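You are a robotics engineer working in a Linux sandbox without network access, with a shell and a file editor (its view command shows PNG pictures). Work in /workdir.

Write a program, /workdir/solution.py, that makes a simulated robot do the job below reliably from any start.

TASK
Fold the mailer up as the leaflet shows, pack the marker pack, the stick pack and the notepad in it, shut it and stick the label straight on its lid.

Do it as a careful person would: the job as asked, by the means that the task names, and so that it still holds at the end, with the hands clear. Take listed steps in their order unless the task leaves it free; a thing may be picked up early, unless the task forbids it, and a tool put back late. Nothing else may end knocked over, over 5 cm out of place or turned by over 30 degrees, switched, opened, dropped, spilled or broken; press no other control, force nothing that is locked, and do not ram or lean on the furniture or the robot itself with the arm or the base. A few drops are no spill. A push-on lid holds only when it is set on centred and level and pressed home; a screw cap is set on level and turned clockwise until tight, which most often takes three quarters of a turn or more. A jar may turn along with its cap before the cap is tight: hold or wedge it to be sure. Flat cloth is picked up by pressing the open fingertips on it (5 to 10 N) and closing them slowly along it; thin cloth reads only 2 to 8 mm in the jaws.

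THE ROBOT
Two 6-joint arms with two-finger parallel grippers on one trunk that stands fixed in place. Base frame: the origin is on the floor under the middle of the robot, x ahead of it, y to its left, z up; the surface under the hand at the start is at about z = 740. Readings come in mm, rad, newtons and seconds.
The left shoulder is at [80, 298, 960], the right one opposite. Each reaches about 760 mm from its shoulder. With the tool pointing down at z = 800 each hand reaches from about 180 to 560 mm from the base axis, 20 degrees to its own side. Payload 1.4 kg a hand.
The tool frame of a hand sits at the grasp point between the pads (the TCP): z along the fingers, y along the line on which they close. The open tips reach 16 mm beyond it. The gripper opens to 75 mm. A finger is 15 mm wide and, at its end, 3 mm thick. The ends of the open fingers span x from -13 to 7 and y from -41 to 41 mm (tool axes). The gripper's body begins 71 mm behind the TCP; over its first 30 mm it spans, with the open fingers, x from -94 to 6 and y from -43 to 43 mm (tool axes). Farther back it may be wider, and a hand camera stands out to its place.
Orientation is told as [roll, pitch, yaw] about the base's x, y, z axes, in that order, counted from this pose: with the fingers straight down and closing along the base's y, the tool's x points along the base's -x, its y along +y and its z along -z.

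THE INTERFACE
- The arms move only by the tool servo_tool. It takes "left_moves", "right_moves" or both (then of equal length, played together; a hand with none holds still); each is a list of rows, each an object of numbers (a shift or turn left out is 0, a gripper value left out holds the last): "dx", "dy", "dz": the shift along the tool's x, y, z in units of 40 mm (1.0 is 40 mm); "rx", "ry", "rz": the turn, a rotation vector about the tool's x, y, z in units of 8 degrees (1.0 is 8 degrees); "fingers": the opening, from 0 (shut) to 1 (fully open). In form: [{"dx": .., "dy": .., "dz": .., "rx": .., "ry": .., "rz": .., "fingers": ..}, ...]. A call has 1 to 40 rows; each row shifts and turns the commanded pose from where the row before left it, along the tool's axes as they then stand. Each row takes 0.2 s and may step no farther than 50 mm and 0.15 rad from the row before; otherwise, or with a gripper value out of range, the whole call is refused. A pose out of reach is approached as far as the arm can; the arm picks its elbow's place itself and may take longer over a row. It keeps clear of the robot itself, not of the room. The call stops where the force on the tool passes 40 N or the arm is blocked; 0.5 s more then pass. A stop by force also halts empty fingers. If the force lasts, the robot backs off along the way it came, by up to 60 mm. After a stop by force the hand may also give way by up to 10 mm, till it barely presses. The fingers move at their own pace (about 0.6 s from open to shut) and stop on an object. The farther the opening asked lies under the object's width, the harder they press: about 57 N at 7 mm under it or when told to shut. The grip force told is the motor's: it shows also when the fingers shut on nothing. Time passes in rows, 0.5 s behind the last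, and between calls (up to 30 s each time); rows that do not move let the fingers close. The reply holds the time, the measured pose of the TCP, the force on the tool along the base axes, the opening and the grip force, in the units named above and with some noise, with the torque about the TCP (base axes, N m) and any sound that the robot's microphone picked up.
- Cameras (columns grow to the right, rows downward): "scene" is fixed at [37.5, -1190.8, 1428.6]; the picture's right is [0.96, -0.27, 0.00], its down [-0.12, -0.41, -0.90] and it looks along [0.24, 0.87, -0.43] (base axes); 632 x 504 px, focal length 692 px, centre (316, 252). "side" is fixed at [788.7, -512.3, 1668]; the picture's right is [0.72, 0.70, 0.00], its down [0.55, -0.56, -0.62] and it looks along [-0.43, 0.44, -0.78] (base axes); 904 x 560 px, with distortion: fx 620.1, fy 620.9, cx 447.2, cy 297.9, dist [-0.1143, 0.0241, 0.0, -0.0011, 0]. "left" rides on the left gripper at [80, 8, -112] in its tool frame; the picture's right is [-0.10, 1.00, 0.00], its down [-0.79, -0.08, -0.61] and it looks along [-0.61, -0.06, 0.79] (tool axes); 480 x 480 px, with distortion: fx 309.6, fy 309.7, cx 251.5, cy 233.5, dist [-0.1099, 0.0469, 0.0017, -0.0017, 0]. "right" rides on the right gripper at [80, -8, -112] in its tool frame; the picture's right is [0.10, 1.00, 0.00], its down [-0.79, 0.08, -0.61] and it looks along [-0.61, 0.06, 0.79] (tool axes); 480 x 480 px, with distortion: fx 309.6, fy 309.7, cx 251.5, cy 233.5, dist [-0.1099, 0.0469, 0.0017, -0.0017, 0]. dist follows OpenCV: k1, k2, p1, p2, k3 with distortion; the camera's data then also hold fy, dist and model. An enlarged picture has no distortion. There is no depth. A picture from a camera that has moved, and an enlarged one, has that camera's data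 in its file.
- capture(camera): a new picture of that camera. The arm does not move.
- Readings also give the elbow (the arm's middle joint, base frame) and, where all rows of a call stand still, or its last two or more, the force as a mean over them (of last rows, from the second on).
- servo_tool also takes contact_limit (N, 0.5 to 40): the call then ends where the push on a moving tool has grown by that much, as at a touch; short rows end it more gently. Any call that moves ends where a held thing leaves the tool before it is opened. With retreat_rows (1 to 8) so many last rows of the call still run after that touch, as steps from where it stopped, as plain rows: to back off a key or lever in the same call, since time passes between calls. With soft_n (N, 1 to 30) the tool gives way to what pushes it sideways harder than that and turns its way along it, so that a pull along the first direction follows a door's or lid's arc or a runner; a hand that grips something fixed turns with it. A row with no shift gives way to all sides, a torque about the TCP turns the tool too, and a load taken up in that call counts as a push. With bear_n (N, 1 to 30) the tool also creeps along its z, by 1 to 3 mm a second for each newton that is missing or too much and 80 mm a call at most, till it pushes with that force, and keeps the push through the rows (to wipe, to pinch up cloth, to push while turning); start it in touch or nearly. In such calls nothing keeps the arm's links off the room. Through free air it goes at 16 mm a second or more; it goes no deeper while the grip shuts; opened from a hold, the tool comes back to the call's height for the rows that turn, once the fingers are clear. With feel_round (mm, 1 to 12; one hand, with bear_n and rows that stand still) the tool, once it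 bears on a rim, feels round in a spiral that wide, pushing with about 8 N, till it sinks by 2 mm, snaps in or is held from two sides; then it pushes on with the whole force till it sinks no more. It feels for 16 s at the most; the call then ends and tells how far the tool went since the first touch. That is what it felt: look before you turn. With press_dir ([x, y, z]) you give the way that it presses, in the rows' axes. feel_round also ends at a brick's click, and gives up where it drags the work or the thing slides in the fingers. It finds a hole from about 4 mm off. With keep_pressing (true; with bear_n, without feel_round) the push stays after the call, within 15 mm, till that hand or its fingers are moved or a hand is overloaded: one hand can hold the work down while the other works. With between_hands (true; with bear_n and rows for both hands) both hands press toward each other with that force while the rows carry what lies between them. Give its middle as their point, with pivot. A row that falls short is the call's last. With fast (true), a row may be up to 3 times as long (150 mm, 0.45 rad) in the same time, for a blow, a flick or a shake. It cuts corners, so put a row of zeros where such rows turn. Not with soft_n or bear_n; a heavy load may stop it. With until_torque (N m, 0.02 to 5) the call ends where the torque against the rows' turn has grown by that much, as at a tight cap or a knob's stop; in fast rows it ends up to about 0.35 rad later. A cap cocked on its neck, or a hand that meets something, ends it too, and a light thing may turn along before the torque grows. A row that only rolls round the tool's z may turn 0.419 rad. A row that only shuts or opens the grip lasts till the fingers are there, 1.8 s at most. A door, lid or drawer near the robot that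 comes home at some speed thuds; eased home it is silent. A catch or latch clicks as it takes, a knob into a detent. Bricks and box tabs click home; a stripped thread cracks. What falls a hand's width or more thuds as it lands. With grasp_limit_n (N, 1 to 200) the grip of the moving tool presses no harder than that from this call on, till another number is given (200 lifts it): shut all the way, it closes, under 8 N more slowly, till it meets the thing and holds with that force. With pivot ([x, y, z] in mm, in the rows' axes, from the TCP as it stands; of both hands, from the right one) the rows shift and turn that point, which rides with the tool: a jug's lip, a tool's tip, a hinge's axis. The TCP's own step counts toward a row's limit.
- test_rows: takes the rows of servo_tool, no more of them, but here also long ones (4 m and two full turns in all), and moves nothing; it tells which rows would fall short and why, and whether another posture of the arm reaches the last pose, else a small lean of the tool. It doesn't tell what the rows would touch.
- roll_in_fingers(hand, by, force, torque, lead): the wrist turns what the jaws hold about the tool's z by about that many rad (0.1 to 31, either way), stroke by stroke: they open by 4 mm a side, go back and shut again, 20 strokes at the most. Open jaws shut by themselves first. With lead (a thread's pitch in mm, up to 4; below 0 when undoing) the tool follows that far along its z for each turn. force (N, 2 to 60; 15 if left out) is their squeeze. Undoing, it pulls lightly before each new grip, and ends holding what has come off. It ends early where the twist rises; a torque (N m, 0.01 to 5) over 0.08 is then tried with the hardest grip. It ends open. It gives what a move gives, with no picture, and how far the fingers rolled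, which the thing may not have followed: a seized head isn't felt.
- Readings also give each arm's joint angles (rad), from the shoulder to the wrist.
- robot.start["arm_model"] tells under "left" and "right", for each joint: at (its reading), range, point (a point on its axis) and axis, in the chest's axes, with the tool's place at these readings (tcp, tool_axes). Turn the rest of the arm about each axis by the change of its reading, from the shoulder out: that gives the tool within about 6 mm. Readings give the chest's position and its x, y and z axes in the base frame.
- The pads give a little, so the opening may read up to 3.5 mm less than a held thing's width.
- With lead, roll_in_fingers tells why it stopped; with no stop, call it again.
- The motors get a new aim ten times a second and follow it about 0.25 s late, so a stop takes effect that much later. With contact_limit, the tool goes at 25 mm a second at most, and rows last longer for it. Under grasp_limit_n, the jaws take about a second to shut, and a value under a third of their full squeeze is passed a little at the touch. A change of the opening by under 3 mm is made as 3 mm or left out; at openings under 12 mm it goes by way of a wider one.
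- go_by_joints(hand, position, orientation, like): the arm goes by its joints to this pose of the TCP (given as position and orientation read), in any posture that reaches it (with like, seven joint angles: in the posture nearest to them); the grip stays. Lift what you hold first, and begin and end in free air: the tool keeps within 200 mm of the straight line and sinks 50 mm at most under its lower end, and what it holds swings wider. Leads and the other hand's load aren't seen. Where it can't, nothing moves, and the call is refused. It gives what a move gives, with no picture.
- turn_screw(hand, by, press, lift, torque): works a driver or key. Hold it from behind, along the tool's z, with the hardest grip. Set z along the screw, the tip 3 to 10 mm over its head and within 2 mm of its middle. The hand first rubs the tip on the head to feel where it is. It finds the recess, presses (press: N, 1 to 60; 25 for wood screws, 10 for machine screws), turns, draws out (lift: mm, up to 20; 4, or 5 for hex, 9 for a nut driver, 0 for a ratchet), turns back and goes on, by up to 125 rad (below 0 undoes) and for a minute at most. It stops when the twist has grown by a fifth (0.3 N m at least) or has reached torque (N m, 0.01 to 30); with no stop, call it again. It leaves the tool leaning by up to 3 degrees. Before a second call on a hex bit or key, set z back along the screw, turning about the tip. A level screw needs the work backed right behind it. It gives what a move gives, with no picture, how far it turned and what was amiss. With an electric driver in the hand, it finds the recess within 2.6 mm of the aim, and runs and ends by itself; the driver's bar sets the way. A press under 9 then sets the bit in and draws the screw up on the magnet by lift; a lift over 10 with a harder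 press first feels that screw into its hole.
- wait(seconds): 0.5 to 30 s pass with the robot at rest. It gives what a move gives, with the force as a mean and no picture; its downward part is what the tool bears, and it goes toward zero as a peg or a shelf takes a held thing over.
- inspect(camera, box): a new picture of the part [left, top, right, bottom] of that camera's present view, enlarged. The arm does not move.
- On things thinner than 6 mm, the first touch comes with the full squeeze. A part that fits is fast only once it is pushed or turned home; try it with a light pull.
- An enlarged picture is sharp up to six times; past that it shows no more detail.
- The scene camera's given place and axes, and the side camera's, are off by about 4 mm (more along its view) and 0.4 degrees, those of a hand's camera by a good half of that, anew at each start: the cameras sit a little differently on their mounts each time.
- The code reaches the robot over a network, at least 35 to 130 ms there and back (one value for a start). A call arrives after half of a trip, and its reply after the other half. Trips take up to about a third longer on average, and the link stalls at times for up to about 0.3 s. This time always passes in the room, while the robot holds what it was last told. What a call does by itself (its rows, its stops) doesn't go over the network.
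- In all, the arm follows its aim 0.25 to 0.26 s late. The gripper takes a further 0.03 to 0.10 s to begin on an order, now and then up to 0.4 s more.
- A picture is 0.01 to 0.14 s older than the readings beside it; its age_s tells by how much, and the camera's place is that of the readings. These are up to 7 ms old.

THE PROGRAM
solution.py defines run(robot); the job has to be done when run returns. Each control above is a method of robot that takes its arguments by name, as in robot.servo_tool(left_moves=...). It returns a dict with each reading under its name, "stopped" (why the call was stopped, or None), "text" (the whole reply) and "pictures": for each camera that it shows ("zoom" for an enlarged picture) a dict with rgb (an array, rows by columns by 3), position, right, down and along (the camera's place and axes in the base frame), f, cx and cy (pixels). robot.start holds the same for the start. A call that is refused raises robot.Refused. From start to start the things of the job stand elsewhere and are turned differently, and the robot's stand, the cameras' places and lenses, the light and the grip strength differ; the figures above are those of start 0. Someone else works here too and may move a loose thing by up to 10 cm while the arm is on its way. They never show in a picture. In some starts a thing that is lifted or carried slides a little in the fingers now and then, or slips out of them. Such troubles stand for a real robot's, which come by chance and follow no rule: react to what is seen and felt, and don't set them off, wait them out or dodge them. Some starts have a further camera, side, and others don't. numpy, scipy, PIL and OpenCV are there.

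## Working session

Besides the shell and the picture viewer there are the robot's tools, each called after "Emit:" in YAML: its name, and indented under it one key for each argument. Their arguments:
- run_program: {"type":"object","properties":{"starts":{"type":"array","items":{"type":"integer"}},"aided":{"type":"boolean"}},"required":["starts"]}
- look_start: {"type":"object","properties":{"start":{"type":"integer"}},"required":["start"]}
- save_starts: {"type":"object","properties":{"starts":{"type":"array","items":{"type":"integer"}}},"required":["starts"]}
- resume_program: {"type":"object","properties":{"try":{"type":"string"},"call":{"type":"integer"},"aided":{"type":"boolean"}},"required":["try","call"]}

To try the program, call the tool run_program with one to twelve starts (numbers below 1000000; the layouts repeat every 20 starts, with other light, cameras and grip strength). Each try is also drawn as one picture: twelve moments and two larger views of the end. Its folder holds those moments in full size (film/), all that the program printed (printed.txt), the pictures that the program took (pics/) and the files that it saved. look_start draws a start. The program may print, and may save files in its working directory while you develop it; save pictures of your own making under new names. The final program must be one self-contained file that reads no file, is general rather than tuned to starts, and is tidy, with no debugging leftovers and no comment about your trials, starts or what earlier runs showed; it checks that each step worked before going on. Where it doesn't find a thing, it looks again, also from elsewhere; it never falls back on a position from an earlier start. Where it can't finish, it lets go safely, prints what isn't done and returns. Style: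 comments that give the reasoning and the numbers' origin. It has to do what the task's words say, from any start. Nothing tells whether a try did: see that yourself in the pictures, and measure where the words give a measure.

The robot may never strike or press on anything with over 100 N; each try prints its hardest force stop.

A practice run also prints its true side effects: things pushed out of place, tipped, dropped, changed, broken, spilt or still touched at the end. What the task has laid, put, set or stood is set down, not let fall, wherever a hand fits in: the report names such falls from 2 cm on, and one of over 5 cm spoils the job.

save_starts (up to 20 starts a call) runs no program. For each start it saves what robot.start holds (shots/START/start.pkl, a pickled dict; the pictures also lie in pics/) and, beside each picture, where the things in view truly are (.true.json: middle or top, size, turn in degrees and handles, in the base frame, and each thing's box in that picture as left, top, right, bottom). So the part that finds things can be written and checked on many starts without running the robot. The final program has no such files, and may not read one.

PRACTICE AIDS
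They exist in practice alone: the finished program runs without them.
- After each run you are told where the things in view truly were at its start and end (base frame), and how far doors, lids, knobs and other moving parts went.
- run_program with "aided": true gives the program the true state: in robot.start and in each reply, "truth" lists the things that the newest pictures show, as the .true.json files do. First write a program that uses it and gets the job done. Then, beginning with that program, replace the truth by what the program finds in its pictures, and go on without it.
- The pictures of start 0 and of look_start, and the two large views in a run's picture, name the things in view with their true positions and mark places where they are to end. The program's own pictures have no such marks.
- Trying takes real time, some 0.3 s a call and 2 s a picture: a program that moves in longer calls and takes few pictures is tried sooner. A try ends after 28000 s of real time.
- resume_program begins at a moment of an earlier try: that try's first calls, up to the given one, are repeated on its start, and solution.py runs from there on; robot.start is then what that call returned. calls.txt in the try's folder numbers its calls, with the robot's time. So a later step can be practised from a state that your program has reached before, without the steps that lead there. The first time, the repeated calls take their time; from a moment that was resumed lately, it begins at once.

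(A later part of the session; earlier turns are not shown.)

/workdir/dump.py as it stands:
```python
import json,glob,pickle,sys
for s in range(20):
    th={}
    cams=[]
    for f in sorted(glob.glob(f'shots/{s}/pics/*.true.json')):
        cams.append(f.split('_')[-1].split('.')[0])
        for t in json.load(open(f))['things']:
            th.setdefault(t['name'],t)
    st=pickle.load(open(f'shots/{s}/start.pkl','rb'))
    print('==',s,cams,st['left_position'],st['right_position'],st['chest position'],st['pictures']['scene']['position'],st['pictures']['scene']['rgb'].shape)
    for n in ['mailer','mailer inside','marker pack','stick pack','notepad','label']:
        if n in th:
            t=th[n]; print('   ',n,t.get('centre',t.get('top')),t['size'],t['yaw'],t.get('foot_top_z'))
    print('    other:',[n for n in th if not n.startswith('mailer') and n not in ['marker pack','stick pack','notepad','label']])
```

View /workdir/v/sides0.png

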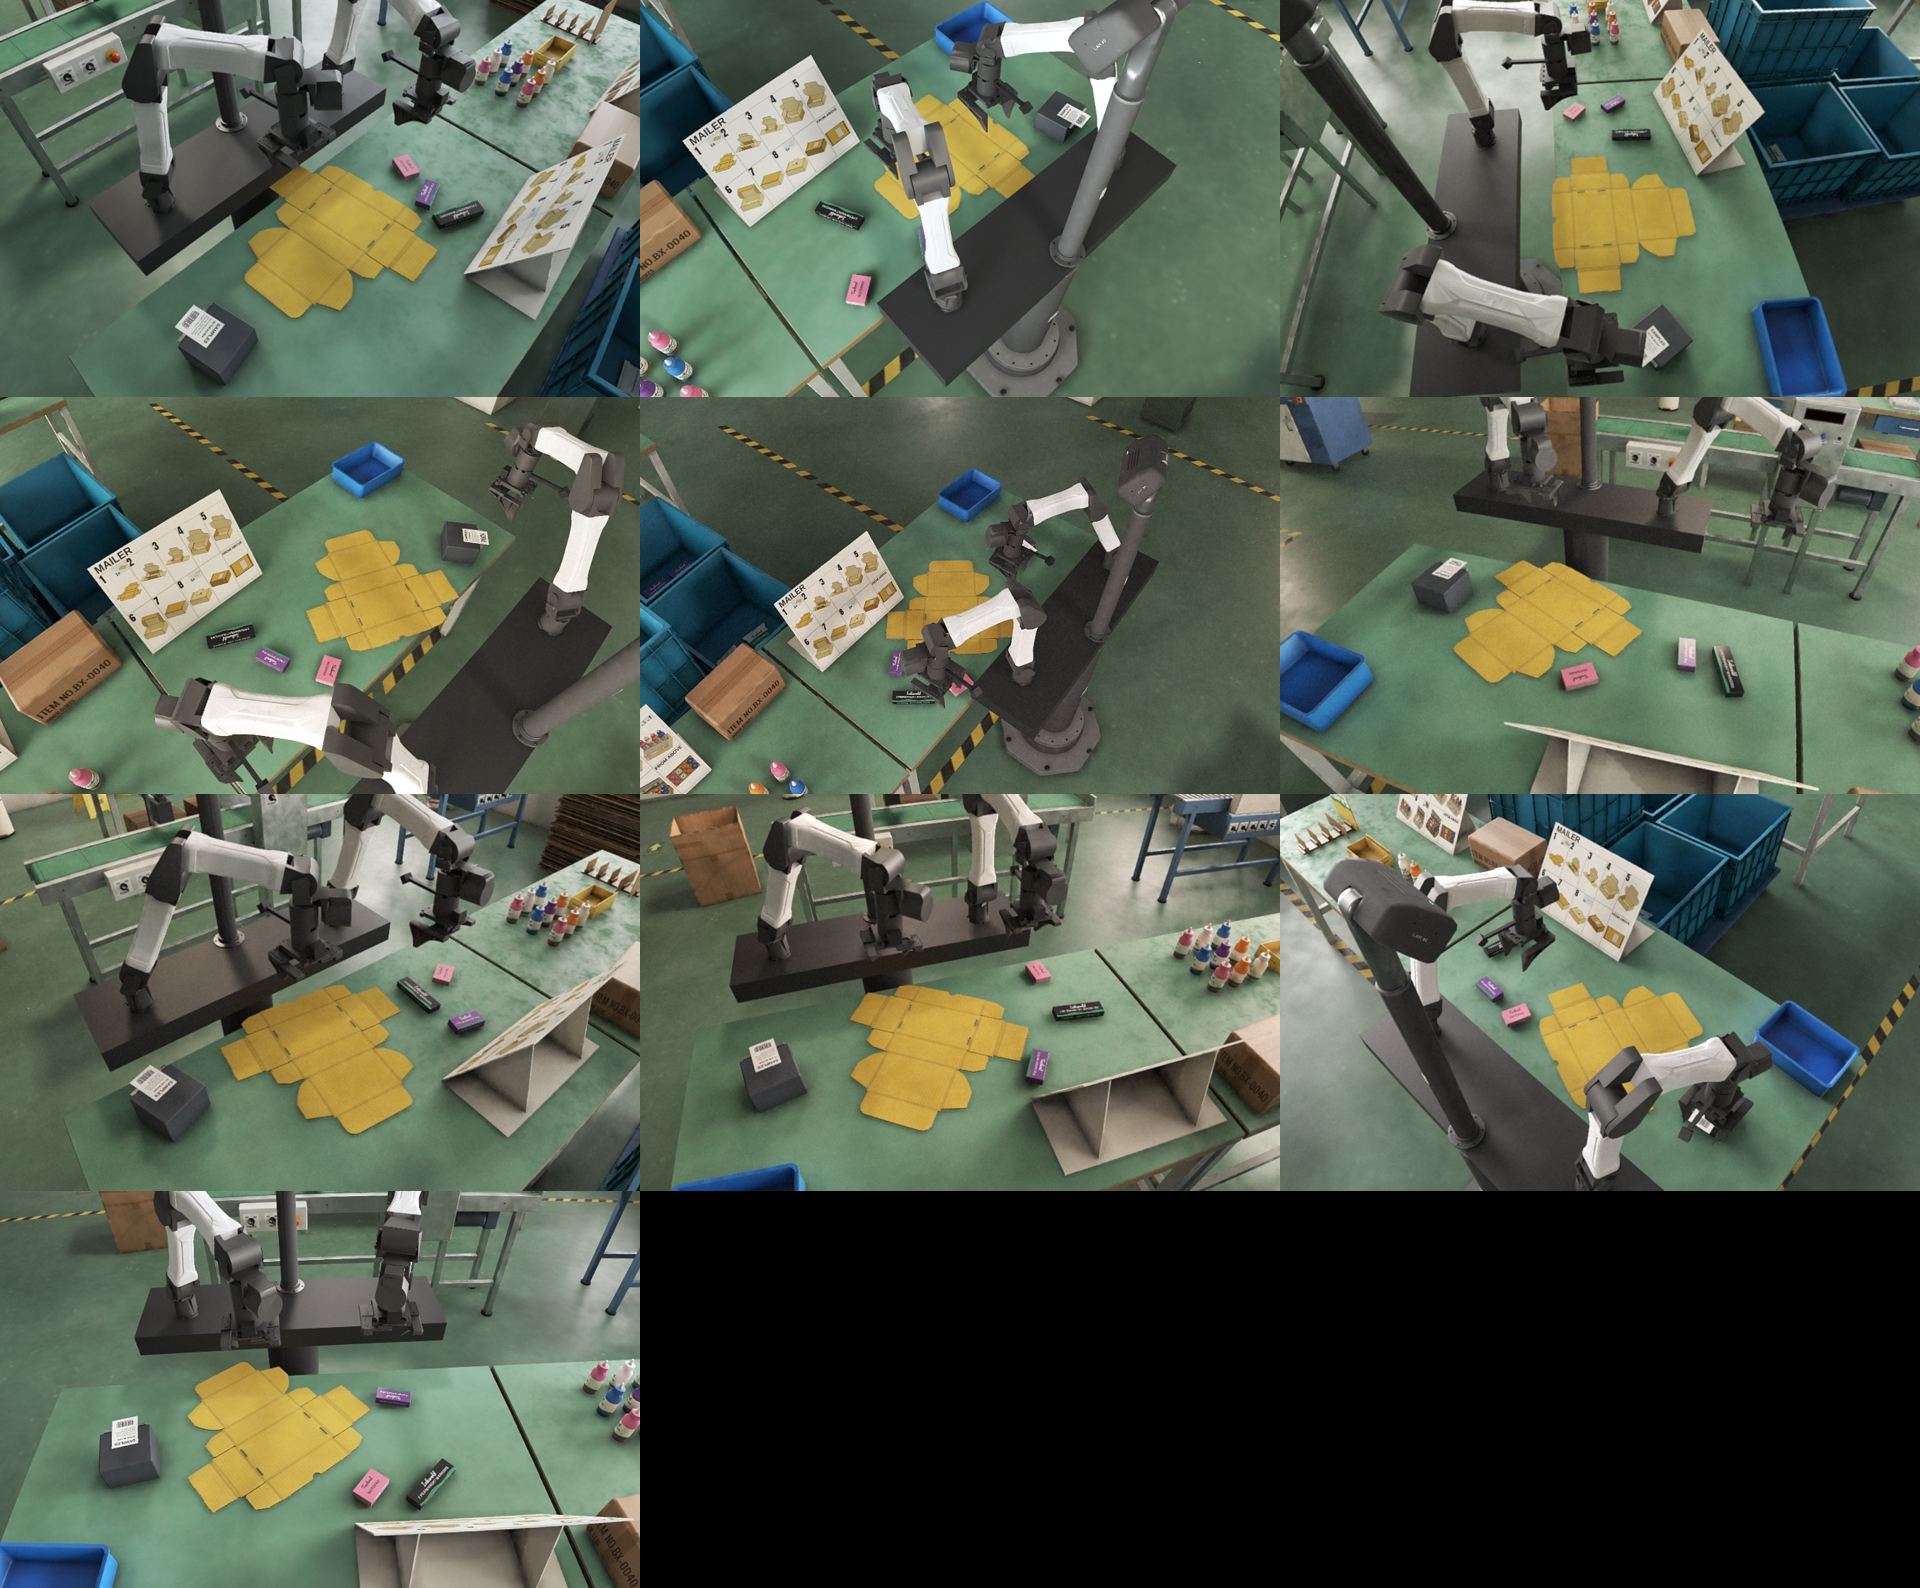

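```bash
cd /workdir; cat > solution.py <<'E'
import json, numpy as np
from PIL import Image
def run(robot):
    print(json.dumps(robot.start['truth']))
    print([m for m in dir(robot) if not m.startswith('_')])
    r=robot.inspect(camera='scene', box=[0,120,200,400])
    print(r['text'])
    r=robot.inspect(camera='scene', box=[0,130,100,230])
    r=robot.inspect(camera='scene', box=[80,130,180,230])
    r=robot.inspect(camera='scene', box=[0,220,100,320])
    r=robot.inspect(camera='scene', box=[80,200,180,300])
    r=robot.inspect(camera='side', box=[300,150,700,500])
    print({k:v for k,v in r['pictures']['zoom'].items() if k!='rgb'}, r['pictures']['zoom']['rgb'].shape)
E
```

```text
(no output)
```

Emit:
run_program:
  starts: [8]
  aided: true

```text
start 8: the program ran to its end; ended at 0 s after 6 calls; force stops 0; side effects: none; picture: runs/002_start8/film.png
truly, at the start (base frame, mm): mailer middle [386.0, -13.0, 741.0], turned -112.0 degrees; marker pack middle [471.0, 487.0, 750.0], turned 167.0 degrees; mailer inside top [390.0, -14.0, 743.0], turned -112.0 degrees; stick pack middle [312.0, 372.0, 750.0], turned -93.0 degrees; notepad middle [303.0, 237.0, 749.0], turned -21.0 degrees; label middle [398.0, -379.0, 815.0], turned -84.0 degrees; label feeder middle [438.0, -375.0, 777.0], turned -84.0 degrees; mailer left front ear middle [347.0, 142.0, 741.0], turned to -0.0 degrees (shut 90.0, open 0.0); mailer left inner wall middle [465.0, 179.0, 741.0], turned to 0.0 degrees (shut 90.0, open 0.0); mailer left wall top middle [452.0, 146.0, 741.0], turned to 0.0 degrees (shut 90.0, open 0.0); mailer left outer wall middle [438.0, 113.0, 741.0], turned to 0.0 degrees (shut 90.0, open 0.0); mailer right inner wall middle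 [308.0, -205.0, 741.0], turned to 0.0 degrees (shut 90.0, open 0.0); mailer front wall middle [297.0, 24.0, 741.0], turned to 0.0 degrees (shut 90.0, open 0.0); mailer right wall top middle [321.0, -172.0, 741.0], turned to 0.0 degrees (shut 90.0, open 0.0); mailer left back ear middle [523.0, 70.0, 741.0], turned to 0.0 degrees (shut 90.0, open 0.0); mailer right outer wall middle [335.0, -139.0, 741.0], turned to 0.0 degrees (shut 90.0, open 0.0)
truly, at the end (base frame, mm): mailer middle [386.0, -13.0, 741.0], turned -112.0 degrees; marker pack middle [471.0, 487.0, 750.0], turned 167.0 degrees; mailer inside top [390.0, -14.0, 743.0], turned -112.0 degrees; stick pack middle [312.0, 372.0, 750.0], turned -93.0 degrees; notepad middle [303.0, 237.0, 749.0], turned -21.0 degrees; label middle [398.0, -379.0, 815.0], turned -84.0 degrees; label feeder middle [438.0, -375.0, 777.0], turned -84.0 degrees; mailer left front ear middle [347.0, 142.0, 741.0], turned to -0.0 degrees (shut 90.0, open 0.0); mailer left inner wall middle [465.0, 179.0, 741.0], turned to 0.0 degrees (shut 90.0, open 0.0); mailer left wall top middle [452.0, 146.0, 741.0], turned to 0.0 degrees (shut 90.0, open 0.0); mailer left outer wall middle [438.0, 113.0, 741.0], turned to 0.0 degrees (shut 90.0, open 0.0); mailer right inner wall middle [308.0, -205.0, 741.0], turned to 0.0 degrees (shut 90.0, open 0.0); mailer front wall middle [297.0, 24.0, 741.0], turned to 0.0 degrees (shut 90.0, open 0.0); mailer right wall top middle [321.0, -172.0, 741.0], turned to 0.0 degrees (shut 90.0, open 0.0); mailer left back ear middle [523.0, 70.0, 741.0], turned to 0.0 degrees (shut 90.0, open 0.0); mailer right outer wall middle [335.0, -139.0, 741.0], turned to 0.0 degrees (shut 90.0, open 0.0)
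truly, parts that move: mailer left front ear turns from 90 (shut) to 0 (open) degrees: -0 at the start, -0 to -0 on the way, -0 at the end; mailer left inner wall turns from 90 (shut) to 0 (open) degrees: 0 at the start, 0 to 0 on the way, 0 at the end; mailer left wall top turns from 90 (shut) to 0 (open) degrees: 0 at the start, 0 to 0 on the way, 0 at the end; mailer left outer wall turns from 90 (shut) to 0 (open) degrees: 0 at the start, 0 to 0 on the way, 0 at the end; mailer right inner wall turns from 90 (shut) to 0 (open) degrees: 0 at the start, 0 to 0 on the way, 0 at the end; mailer front wall turns from 90 (shut) to 0 (open) degrees: 0 at the start, 0 to 0 on the way, 0 at the end; mailer right wall top turns from 90 (shut) to 0 (open) degrees: 0 at the start, 0 to 0 on the way, 0 at the end; mailer left back ear turns from 90 (shut) to 0 (open) degrees: 0 at the start, 0 to 0 on the way, 0 at the end
.0, 237.0, 749.0], "size": [76.0, 50.0, 18.0], "yaw": -21.0, "tilt": 0, "foot_top_z": [740.0, 758.0]}, {"name": "label", "centre": [398.0, -379.0, 815.0], "size": [60.0, 85.0, 0.0], "yaw": -84.0, "tilt": 0, "foot_top_z": [814.0, 816.0]}, {"name": "label feeder", "centre": [438.0, -375.0, 777.0], "size": [120.0, 118.0, 75.0], "yaw": -84.0, "tilt": 0, "foot_top_z": [740.0, 815.0]}, {"name": "mailer left front ear", "centre": [347.0, 142.0, 741.0], "handles": [[360.0, 162.0, 741.0]], "moves": "turns", "axis": [0.92, -0.38, 0.0], "pivot": [334.0, 116.0, 741.0], "now": -0.0, "shut_open": [90.0, 0.0]}, {"name": "mailer left inner wall", "centre": [465.0, 179.0, 741.0], "handles": [[474.0, 201.0, 741.0]], "moves": "turns", "axis": [0.92, -0.38, 0.0], "pivot": [453.0, 149.0, 741.0], "now": 0.0, "shut_open": [90.0, 0.0]}, {"name": "mailer left wall top", "centre": [452.0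, 146.0, 741.0], "moves": "turns", "axis": [0.92, -0.38, 0.0], "pivot": [450.0, 143.0, 741.0], "now": 0.0, "shut_open": [90.0, 0.0]}, {"name": "mailer left outer wall", "centre": [438.0, 113.0, 741.0], "moves": "turns", "axis": [0.92, -0.38, 0.0], "pivot": [426.0, 83.0, 741.0], "now": 0.0, "shut_open": [90.0, 0.0]}, {"name": "mailer right inner wall", "centre": [308.0, -205.0, 741.0], "handles": [[298.0, -227.0, 741.0]], "moves": "turns", "axis": [-0.92, 0.38, 0.0], "pivot": [320.0, -175.0, 741.0], "now": 0.0, "shut_open": [90.0, 0.0]}, {"name": "mailer front wall", "centre": [297.0, 24.0, 741.0], "moves": "turns", "axis": [0.38, 0.92, 0.0], "pivot": [327.0, 11.0, 741.0], "now": 0.0, "shut_open": [90.0, 0.0]}, {"name": "mailer right wall top", "centre": [321.0, -172.0, 741.0], "moves": "turns", "axis": [-0.92, 0.38, 0.0], "pivot": [322.0, -169.0, 741.0], "now": 0.0, "shut_open": [90.0, 0.0]}, {"name": "mailer left back ear", "centre": [523.0, 70.0, 741.0], "handles": [[529.0, 93.0, 741.0]], "moves": "turns", "axis": [0.92, -0.38, 0.0], "pivot": [514.0, 42.0, 741.0], "now": 0.0, "shut_open": [90.0, 0.0]}, {"name": "mailer right outer wall", "centre": [335.0, -139.0, 741.0], "moves": "turns", "axis": [-0.92, 0.38, 0.0], "pivot": [347.0, -108.0, 741.0], "now": 0.0, "shut_open": [90.0, 0.0]}]
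['Refused', 'start']
1.80 times; it has an f, cx and cy of its own
{'position': array([-194. , -553.2, 1990.7]), 'right': array([ 0.6824, -0.731 ,  0.    ]), 'down': array([-0.5829, -0.5441, -0.6035]), 'along': array([ 0.4411,  0.4118, -0.7974]), 'f': 1143.3, 'cx': 365.1, 'cy': 237.8, 'age_s': 0.061} (564, 904, 3)
```

```bash
cd /workdir; ls runs/002_start8 runs/002_start8/pics; cat runs/002_start8/calls.txt; tail -5 runs/002_start8/printed.txt | cut -c1-600
```

```text
runs/002_start8:
calls.txt
film
film.png
pics
printed.txt
solution.py

runs/002_start8/pics:
000_left.json
000_left.png
000_right.json
000_right.png
000_scene.json
000_scene.png
000_side.json
000_side.png
001_zoom.json
001_zoom.png
002_zoom.json
002_zoom.png
003_zoom.json
003_zoom.png
004_zoom.json
004_zoom.png
005_zoom.json
005_zoom.png
006_zoom.json
006_zoom.png
1 0.1 s inspect
2 0.1 s inspect
3 0.2 s inspect
4 0.3 s inspect
5 0.3 s inspect
6 0.4 s inspect
[{"name": "mailer", "centre": [386.0, -13.0, 741.0], "size": [206.0, 128.0, 3.0], "yaw": -112.0, "tilt": 0, "foot_top_z": [740.0, 743.0]}, {"name": "marker pack", "centre": [471.0, 487.0, 750.0], "size": [140.0, 40.0, 20.0], "yaw": 167.0, "tilt": 0, "foot_top_z": [740.0, 760.0]}, {"name": "mailer inside", "top": [390.0, -14.0, 743.0], "size": [162.0, 101.0], "yaw": -112.0}, {"name": "stick pack", "centre": [312.0, 372.0, 750.0], "size": [90.0, 42.0, 21.0], "yaw": -93.0, "tilt": 0, "foot_top_z": [740.0, 761.0]}, {"name": "notepad", "centre": [303.0, 237.0, 749.0], "size": [76.0, 50.0, 18.0], "y
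['Refused', 'start']
1.80 times; it has an f, cx and cy of its own
{'position': array([-194. , -553.2, 1990.7]), 'right': array([ 0.6824, -0.731 ,  0.    ]), 'down': array([-0.5829, -0.5441, -0.6035]), 'along': array([ 0.4411,  0.4118, -0.7974]), 'f': 1143.3, 'cx': 365.1, 'cy': 237.8, 'age_s': 0.061} (564, 904, 3)
```

```bash
cd /workdir; cat > solution.py <<'E'
import json, numpy as np
from PIL import Image
def run(robot):
    r=robot.inspect(camera='side', box=[110,210,380,470])
    r=robot.inspect(camera='side', box=[120,250,270,400])
    r=robot.inspect(camera='side', box=[220,210,370,360])
    r=robot.inspect(camera='side', box=[170,320,320,470])
E
```

```text
(no output)
```

View /workdir/runs/002_start8/pics/001_zoom.png

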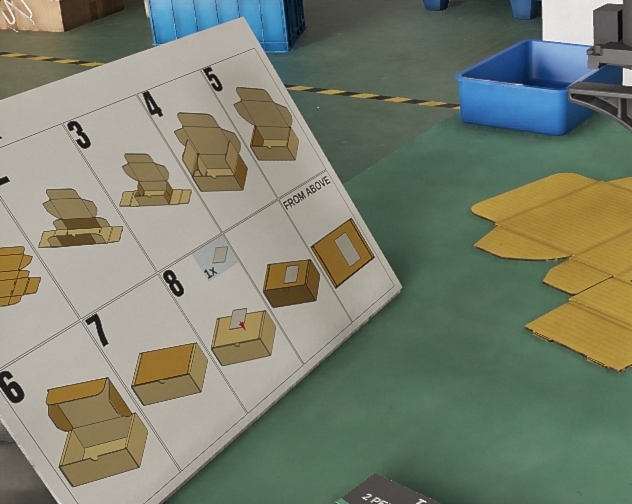

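```bash
cd /workdir; cat > solution.py <<'E'
import json, numpy as np
from PIL import Image
def run(robot):
    r=robot.inspect(camera='side', box=[110,120,380,375])
    r=robot.inspect(camera='side', box=[120,190,270,283])
    r=robot.inspect(camera='side', box=[210,135,360,228])
    r=robot.inspect(camera='side', box=[165,260,315,353])
    r=robot.inspect(camera='side', box=[250,195,400,288])
    r=robot.inspect(camera='side', box=[420,180,660,370])
    r=robot.inspect(camera='scene', box=[400,330,600,490])
E
```

```text
(no output)
```

Emit:
run_program:
  starts: [3]

```text
start 3: the program ran to its end; ended at 1 s after 7 calls; force stops 0; side effects: none; picture: runs/003_start3/film.png
truly, at the start (base frame, mm): mailer middle [466.0, -85.0, 741.0], turned -114.0 degrees; marker pack middle [701.0, 332.0, 750.0], turned 63.0 degrees; mailer inside top [469.0, -87.0, 743.0], turned -114.0 degrees; stick pack middle [558.0, 290.0, 750.0], turned 19.0 degrees; notepad middle [425.0, 200.0, 749.0], turned 117.0 degrees; label middle [405.0, -472.0, 815.0], turned -52.0 degrees; label feeder middle [437.0, -447.0, 777.0], turned -52.0 degrees; mailer right inner wall middle [382.0, -275.0, 741.0], turned to 0.0 degrees (shut 90.0, open 0.0); mailer right wall top middle [396.0, -243.0, 741.0], turned to 0.0 degrees (shut 90.0, open 0.0); pink display bottle middle [440.0, 836.0, 797.0], turned -91.0 degrees; mailer right outer wall middle [411.0, -210.0, 741.0], turned to 0.0 degrees (shut 90.0, open 0.0); mailer right back ear middle [501.0, -241.0, 741.0], turned to 0.0 degrees (shut 90.0, open 0.0); mailer right front ear middle [327.0, -165.0, 741.0], turned to -0.0 degrees (shut 90.0, open 0.0); blue display bottle middle [525.0, 836.0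, 797.0], turned -80.0 degrees; mailer right lid wing middle [595.0, -269.0, 741.0], turned to 0.0 degrees (shut 90.0, open 0.0)
truly, at the end (base frame, mm): mailer middle [466.0, -85.0, 741.0], turned -114.0 degrees; marker pack middle [701.0, 332.0, 750.0], turned 63.0 degrees; mailer inside top [469.0, -87.0, 743.0], turned -114.0 degrees; stick pack middle [558.0, 290.0, 750.0], turned 19.0 degrees; notepad middle [425.0, 200.0, 749.0], turned 117.0 degrees; label middle [405.0, -472.0, 815.0], turned -52.0 degrees; label feeder middle [437.0, -447.0, 777.0], turned -52.0 degrees; mailer right inner wall middle [382.0, -275.0, 741.0], turned to 0.0 degrees (shut 90.0, open 0.0); mailer right wall top middle [396.0, -243.0, 741.0], turned to 0.0 degrees (shut 90.0, open 0.0); pink display bottle middle [440.0, 836.0, 797.0], turned -91.0 degrees; mailer right outer wall middle [411.0, -210.0, 741.0], turned to 0.0 degrees (shut 90.0, open 0.0); mailer right back ear middle [501.0, -241.0, 741.0], turned to 0.0 degrees (shut 90.0, open 0.0); mailer right front ear middle [327.0, -165.0, 741.0], turned to -0.0 degrees (shut 90.0, open 0.0); blue display bottle middle [525.0, 836.0, 797.0], turned -80.0 degrees; mailer right lid wing middle [595.0, -269.0, 741.0], turned to 0.0 degrees (shut 90.0, open 0.0)
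truly, parts that move: mailer right inner wall turns from 90 (shut) to 0 (open) degrees: 0 at the start, 0 to 0 on the way, 0 at the end; mailer right wall top turns from 90 (shut) to 0 (open) degrees: 0 at the start, 0 to 0 on the way, 0 at the end; mailer right outer wall turns from 90 (shut) to 0 (open) degrees: 0 at the start, 0 to 0 on the way, 0 at the end; mailer right back ear turns from 90 (shut) to 0 (open) degrees: 0 at the start, 0 to 0 on the way, 0 at the end; mailer right front ear turns from 90 (shut) to 0 (open) degrees: -0 at the start, -0 to -0 on the way, -0 at the end; mailer right lid wing turns from 90 (shut) to 0 (open) degrees: 0 at the start, 0 to 0 on the way, 0 at the end
```

```bash
cd /workdir; python3 -c "
from PIL import Image
ims=[Image.open(f'runs/003_start3/pics/00{i}_zoom.png').convert('RGB') for i in range(1,8)]
print([i.size for i in ims])
W=Image.new('RGB',(1808,1130))
for k,i in enumerate(ims[1:5]): W.paste(i,((k%2)*904,(k//2)*565))
W.save('v/a.png')
"
```

```text
[(904, 564), (904, 564), (904, 564), (904, 564), (904, 564), (904, 564), (632, 504)]
```

View /workdir/v/a.png

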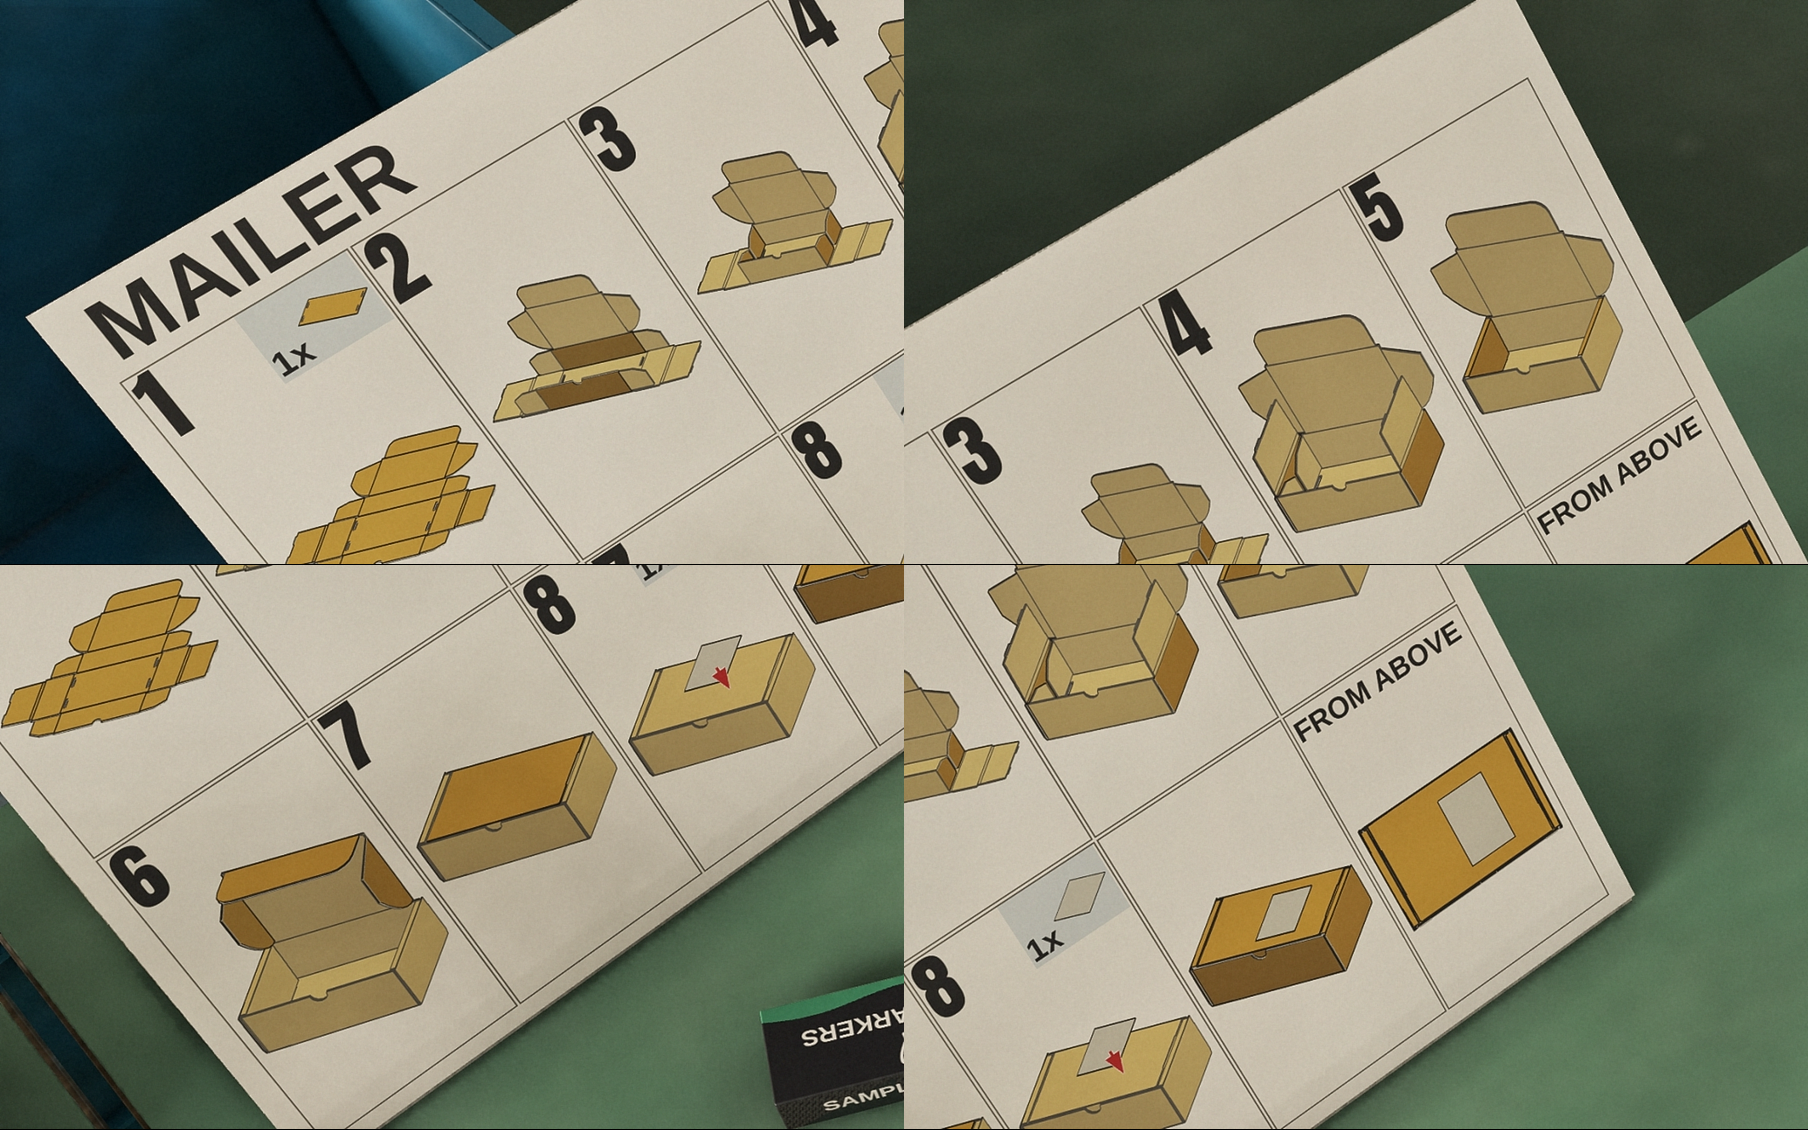

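View /workdir/runs/003_start3/pics/006_zoom.png

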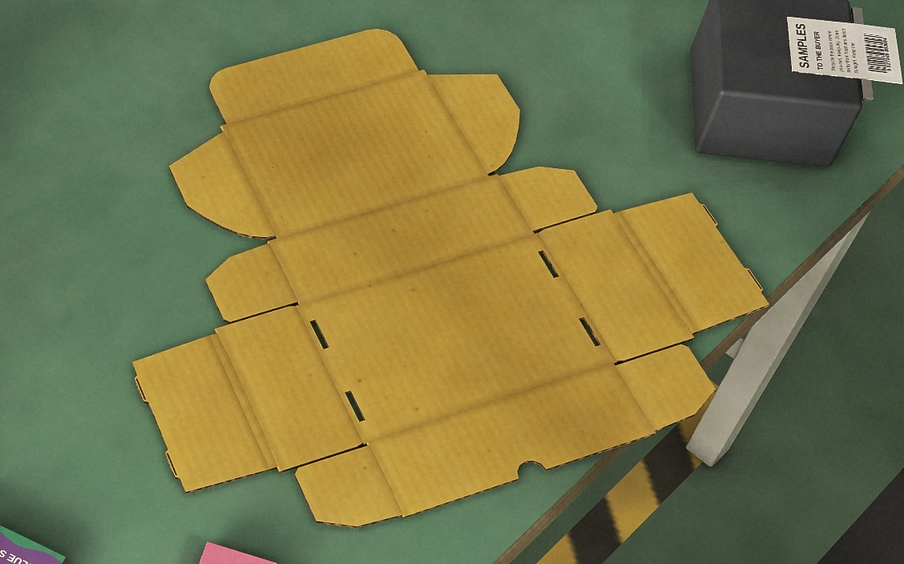

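View /workdir/runs/003_start3/pics/007_zoom.png

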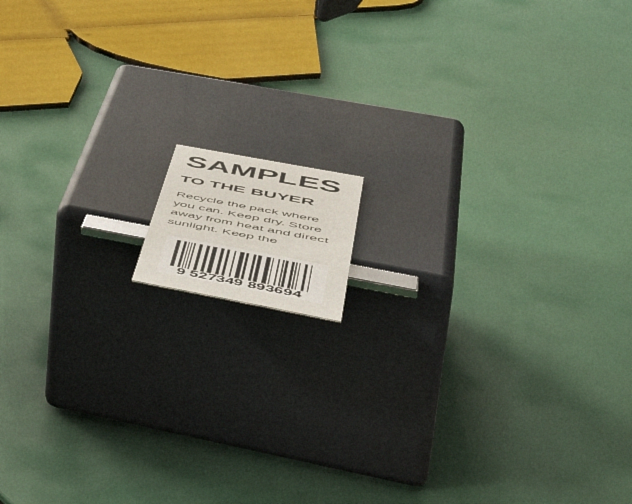

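```bash
cd /workdir
cat > rect.py <<'E'
import json, numpy as np, cv2
def load(p):
    d=json.load(open(p+'.json')); d['rgb']=cv2.imread(p+'.png')[:,:,::-1].copy()
    for k in ['position','right','down','along']: d[k]=np.array(d[k],float)
    return d
def proj(c,P):
    Q=(P-c['position'])@np.array([c['right'],c['down'],c['along']]).T
    x=Q[...,0]/Q[...,2]; y=Q[...,1]/Q[...,2]
    if 'dist' in c:
        k1,k2,p1,p2,k3=c['dist']; r2=x*x+y*y; g=1+k1*r2+k2*r2*r2+k3*r2**3
        x,y=x*g+2*p1*x*y+p2*(r2+2*x*x), y*g+p1*(r2+2*y*y)+2*p2*x*y
    return np.stack([c['f']*x+c['cx'],c.get('fy',c['f'])*y+c['cy']],-1)
def rectify(c,cen,yaw,xr,yr,s,z=743):
    xs=np.arange(xr[0],xr[1],1/s); ys=np.arange(yr[1],yr[0],-1/s)
    X,Y=np.meshgrid(xs,ys); a=np.radians(yaw)
    P=np.stack([cen[0]+X*np.cos(a)-Y*np.sin(a),cen[1]+X*np.sin(a)+Y*np.cos(a),np.full_like(X,z)],-1)
    uv=proj(c,P).astype(np.float32)
    return cv2.remap(c['rgb'],uv[...,0],uv[...,1],cv2.INTER_CUBIC)
E
python3 -c "
from rect import *
c=load('runs/003_start3/pics/006_zoom')
im=rectify(c,(466,-85),-114,(-260,260),(-150,330),3)
for x in range(-250,260,50):
    cv2.line(im,((x+260)*3,0),((x+260)*3,12),(255,255,255),1); cv2.putText(im,str(x),((x+260)*3,28),0,0.5,(255,255,255))
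for y in range(-150,330,50):
    cv2.line(im,(0,(330-y)*3),(12,(330-y)*3),(255,255,255),1); cv2.putText(im,str(y),(14,(330-y)*3),0,0.5,(255,255,255))
cv2.imwrite('v/a.png',im[:,:,::-1])
"
```

```text
(no output)
```

View /workdir/v/a.png

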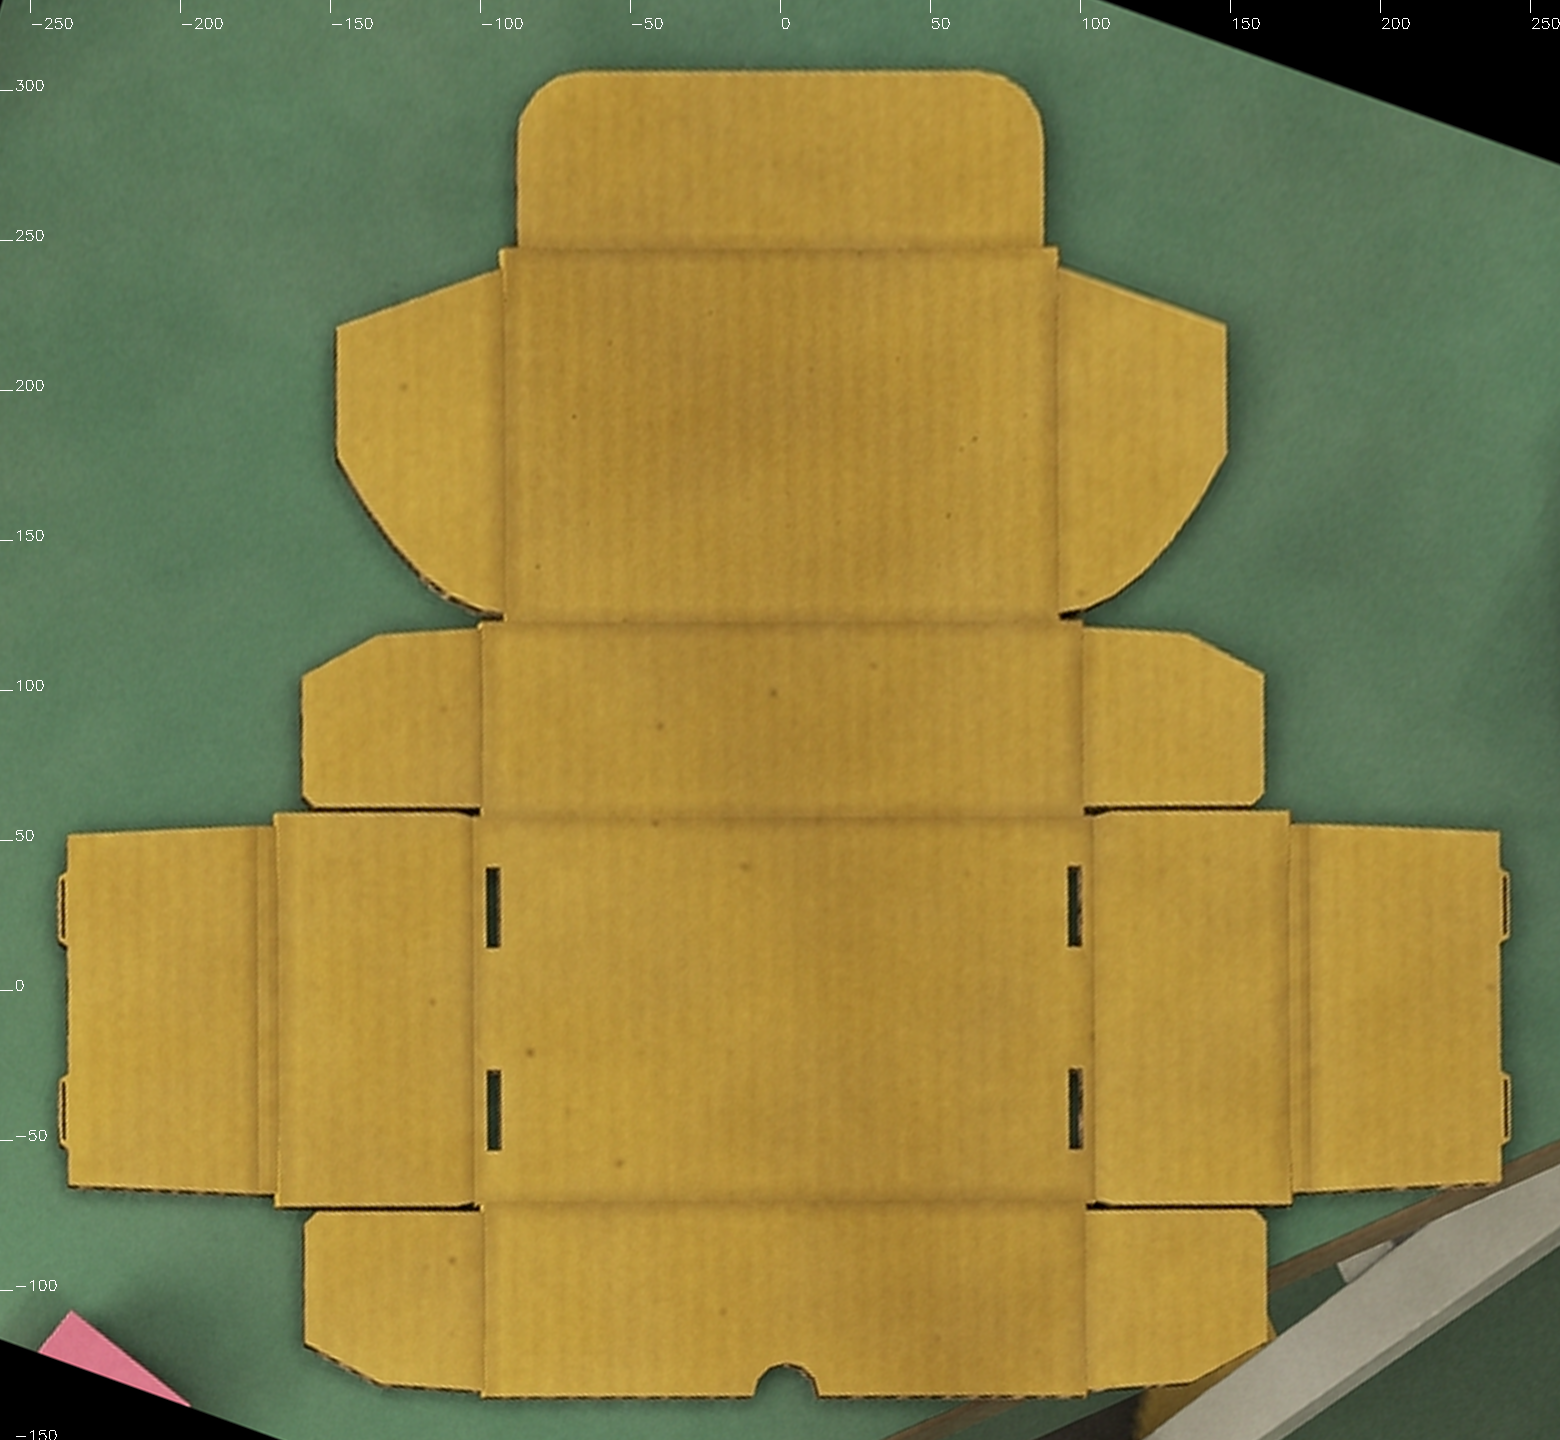

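```bash
cd /workdir
mkdir -p src; cat > src/x_base.py <<'E'
import json, pickle, math, time
import numpy as np, cv2
from scipy.spatial.transform import Rotation as Rot
np.set_printoptions(precision=1, suppress=True, linewidth=160)
R0=np.diag([-1.,1,-1])
def rot(axis,deg):
    a=np.asarray(axis,float); return Rot.from_rotvec(a/np.linalg.norm(a)*np.radians(deg)).as_matrix()
X,Y,Z=np.eye(3)
def read_pose(r,h):
    return np.array(r[h+'_position'],float), Rot.from_euler('xyz',r[h+'_orientation']).as_matrix()@R0
def rv(R): return Rot.from_matrix(R).as_rotvec()
def rows_between(p0,Ra,p1,Rb,step=40,astep=7.5,fingers=None,nmin=1):
    w=rv(Ra.T@Rb); n=max(nmin,int(np.ceil(np.linalg.norm(p1-p0)/step)),int(np.ceil(np.degrees(np.linalg.norm(w))/astep)))
    out=[]
    for i in range(n):
        Ri=Ra@Rot.from_rotvec(w*i/n).as_matrix(); d=Ri.T@(p1-p0)/n/40; q=np.degrees(w)/n/8
        row=dict(dx=d[0],dy=d[1],dz=d[2],rx=q[0],ry=q[1],rz=q[2]); row={k:float(v) for k,v in row.items()}
        if fingers is not None: row['fingers']=fingers
        out.append(row)
    return out
E
cat > exp.py <<'E'
def run(robot):
    r=robot.start
    log=[]
    cmd={h:read_pose(r,h) for h in ('left','right')}
    def show(r,h,tag):
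        p,R=read_pose(r,h)
        print(tag,h,'t',r['clock'],'p',p,'err',p-cmd[h][0],'rot',np.degrees(rv(R@cmd[h][1].T)),'F',r[h+'_force'],r['stopped'],list(r['pictures']))
    def go(h,p,R,pic=True):
        rows=rows_between(*cmd[h],np.array(p,float),R); cmd[h]=(np.array(p,float),R)
        r=robot.servo_tool(**{h+'_moves':rows}); show(r,h,'go'); 
        if pic:
            r=robot.capture(camera=h); log.append((h,r))
        return r
    r=robot.servo_tool(left_moves=[{}]); print(r['text']); show(r,'left','zero')
    for i in range(2):
        r=robot.servo_tool(left_moves=[{}]); show(r,'left','zero')
    go('right',[300,-330,980],R0,False)
    for p,R in [((350,100,900),R0),((350,100,850),R0),((350,50,900),rot(Z,-30)@R0),((400,50,900),rot(Z,-70)@R0),((400,0,850),rot(Z,-90)@R0),((400,100,850),rot(X,-30)@rot(Z,-90)@R0),((400,150,800),rot(X,-50)@rot(Z,-90)@R0),((450,50,900),rot(Y,20)@R0),((450,0,850),rot(Y,-20)@R0),((350,100,900),R0)]:
        go('left',p,R)
    go('left',[300,330,980],R0,False)
    for p,R in [((350,100,900),R0),((350,100,850),R0),((350,50,900),rot(Z,-30)@R0),((400,50,900),rot(Z,-70)@R0),((400,0,850),rot(Z,-90)@R0),((400,100,850),rot(X,-30)@rot(Z,-90)@R0),((400,150,800),rot(X,-50)@rot(Z,-90)@R0),((450,50,900),rot(Y,20)@R0),((450,0,850),rot(Y,-20)@R0),((350,100,900),R0)]:
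        M=np.diag([1.,-1,1]); go('right',M@p,M@R@M)
    go('right',[300,-330,980],R0,False)
    log.append(('side',robot.capture(camera='side')));log.append(('scene',robot.capture(camera='scene')))
    pickle.dump((robot.start,log),open('log.pkl','wb'))
E
cat > mk.sh <<'E'
#!/bin/bash
cat "$@" > /workdir/solution.py && python3 -m py_compile /workdir/solution.py && echo built
E
chmod +x mk.sh; ./mk.sh src/x_base.py exp.py
```

```text
built
```

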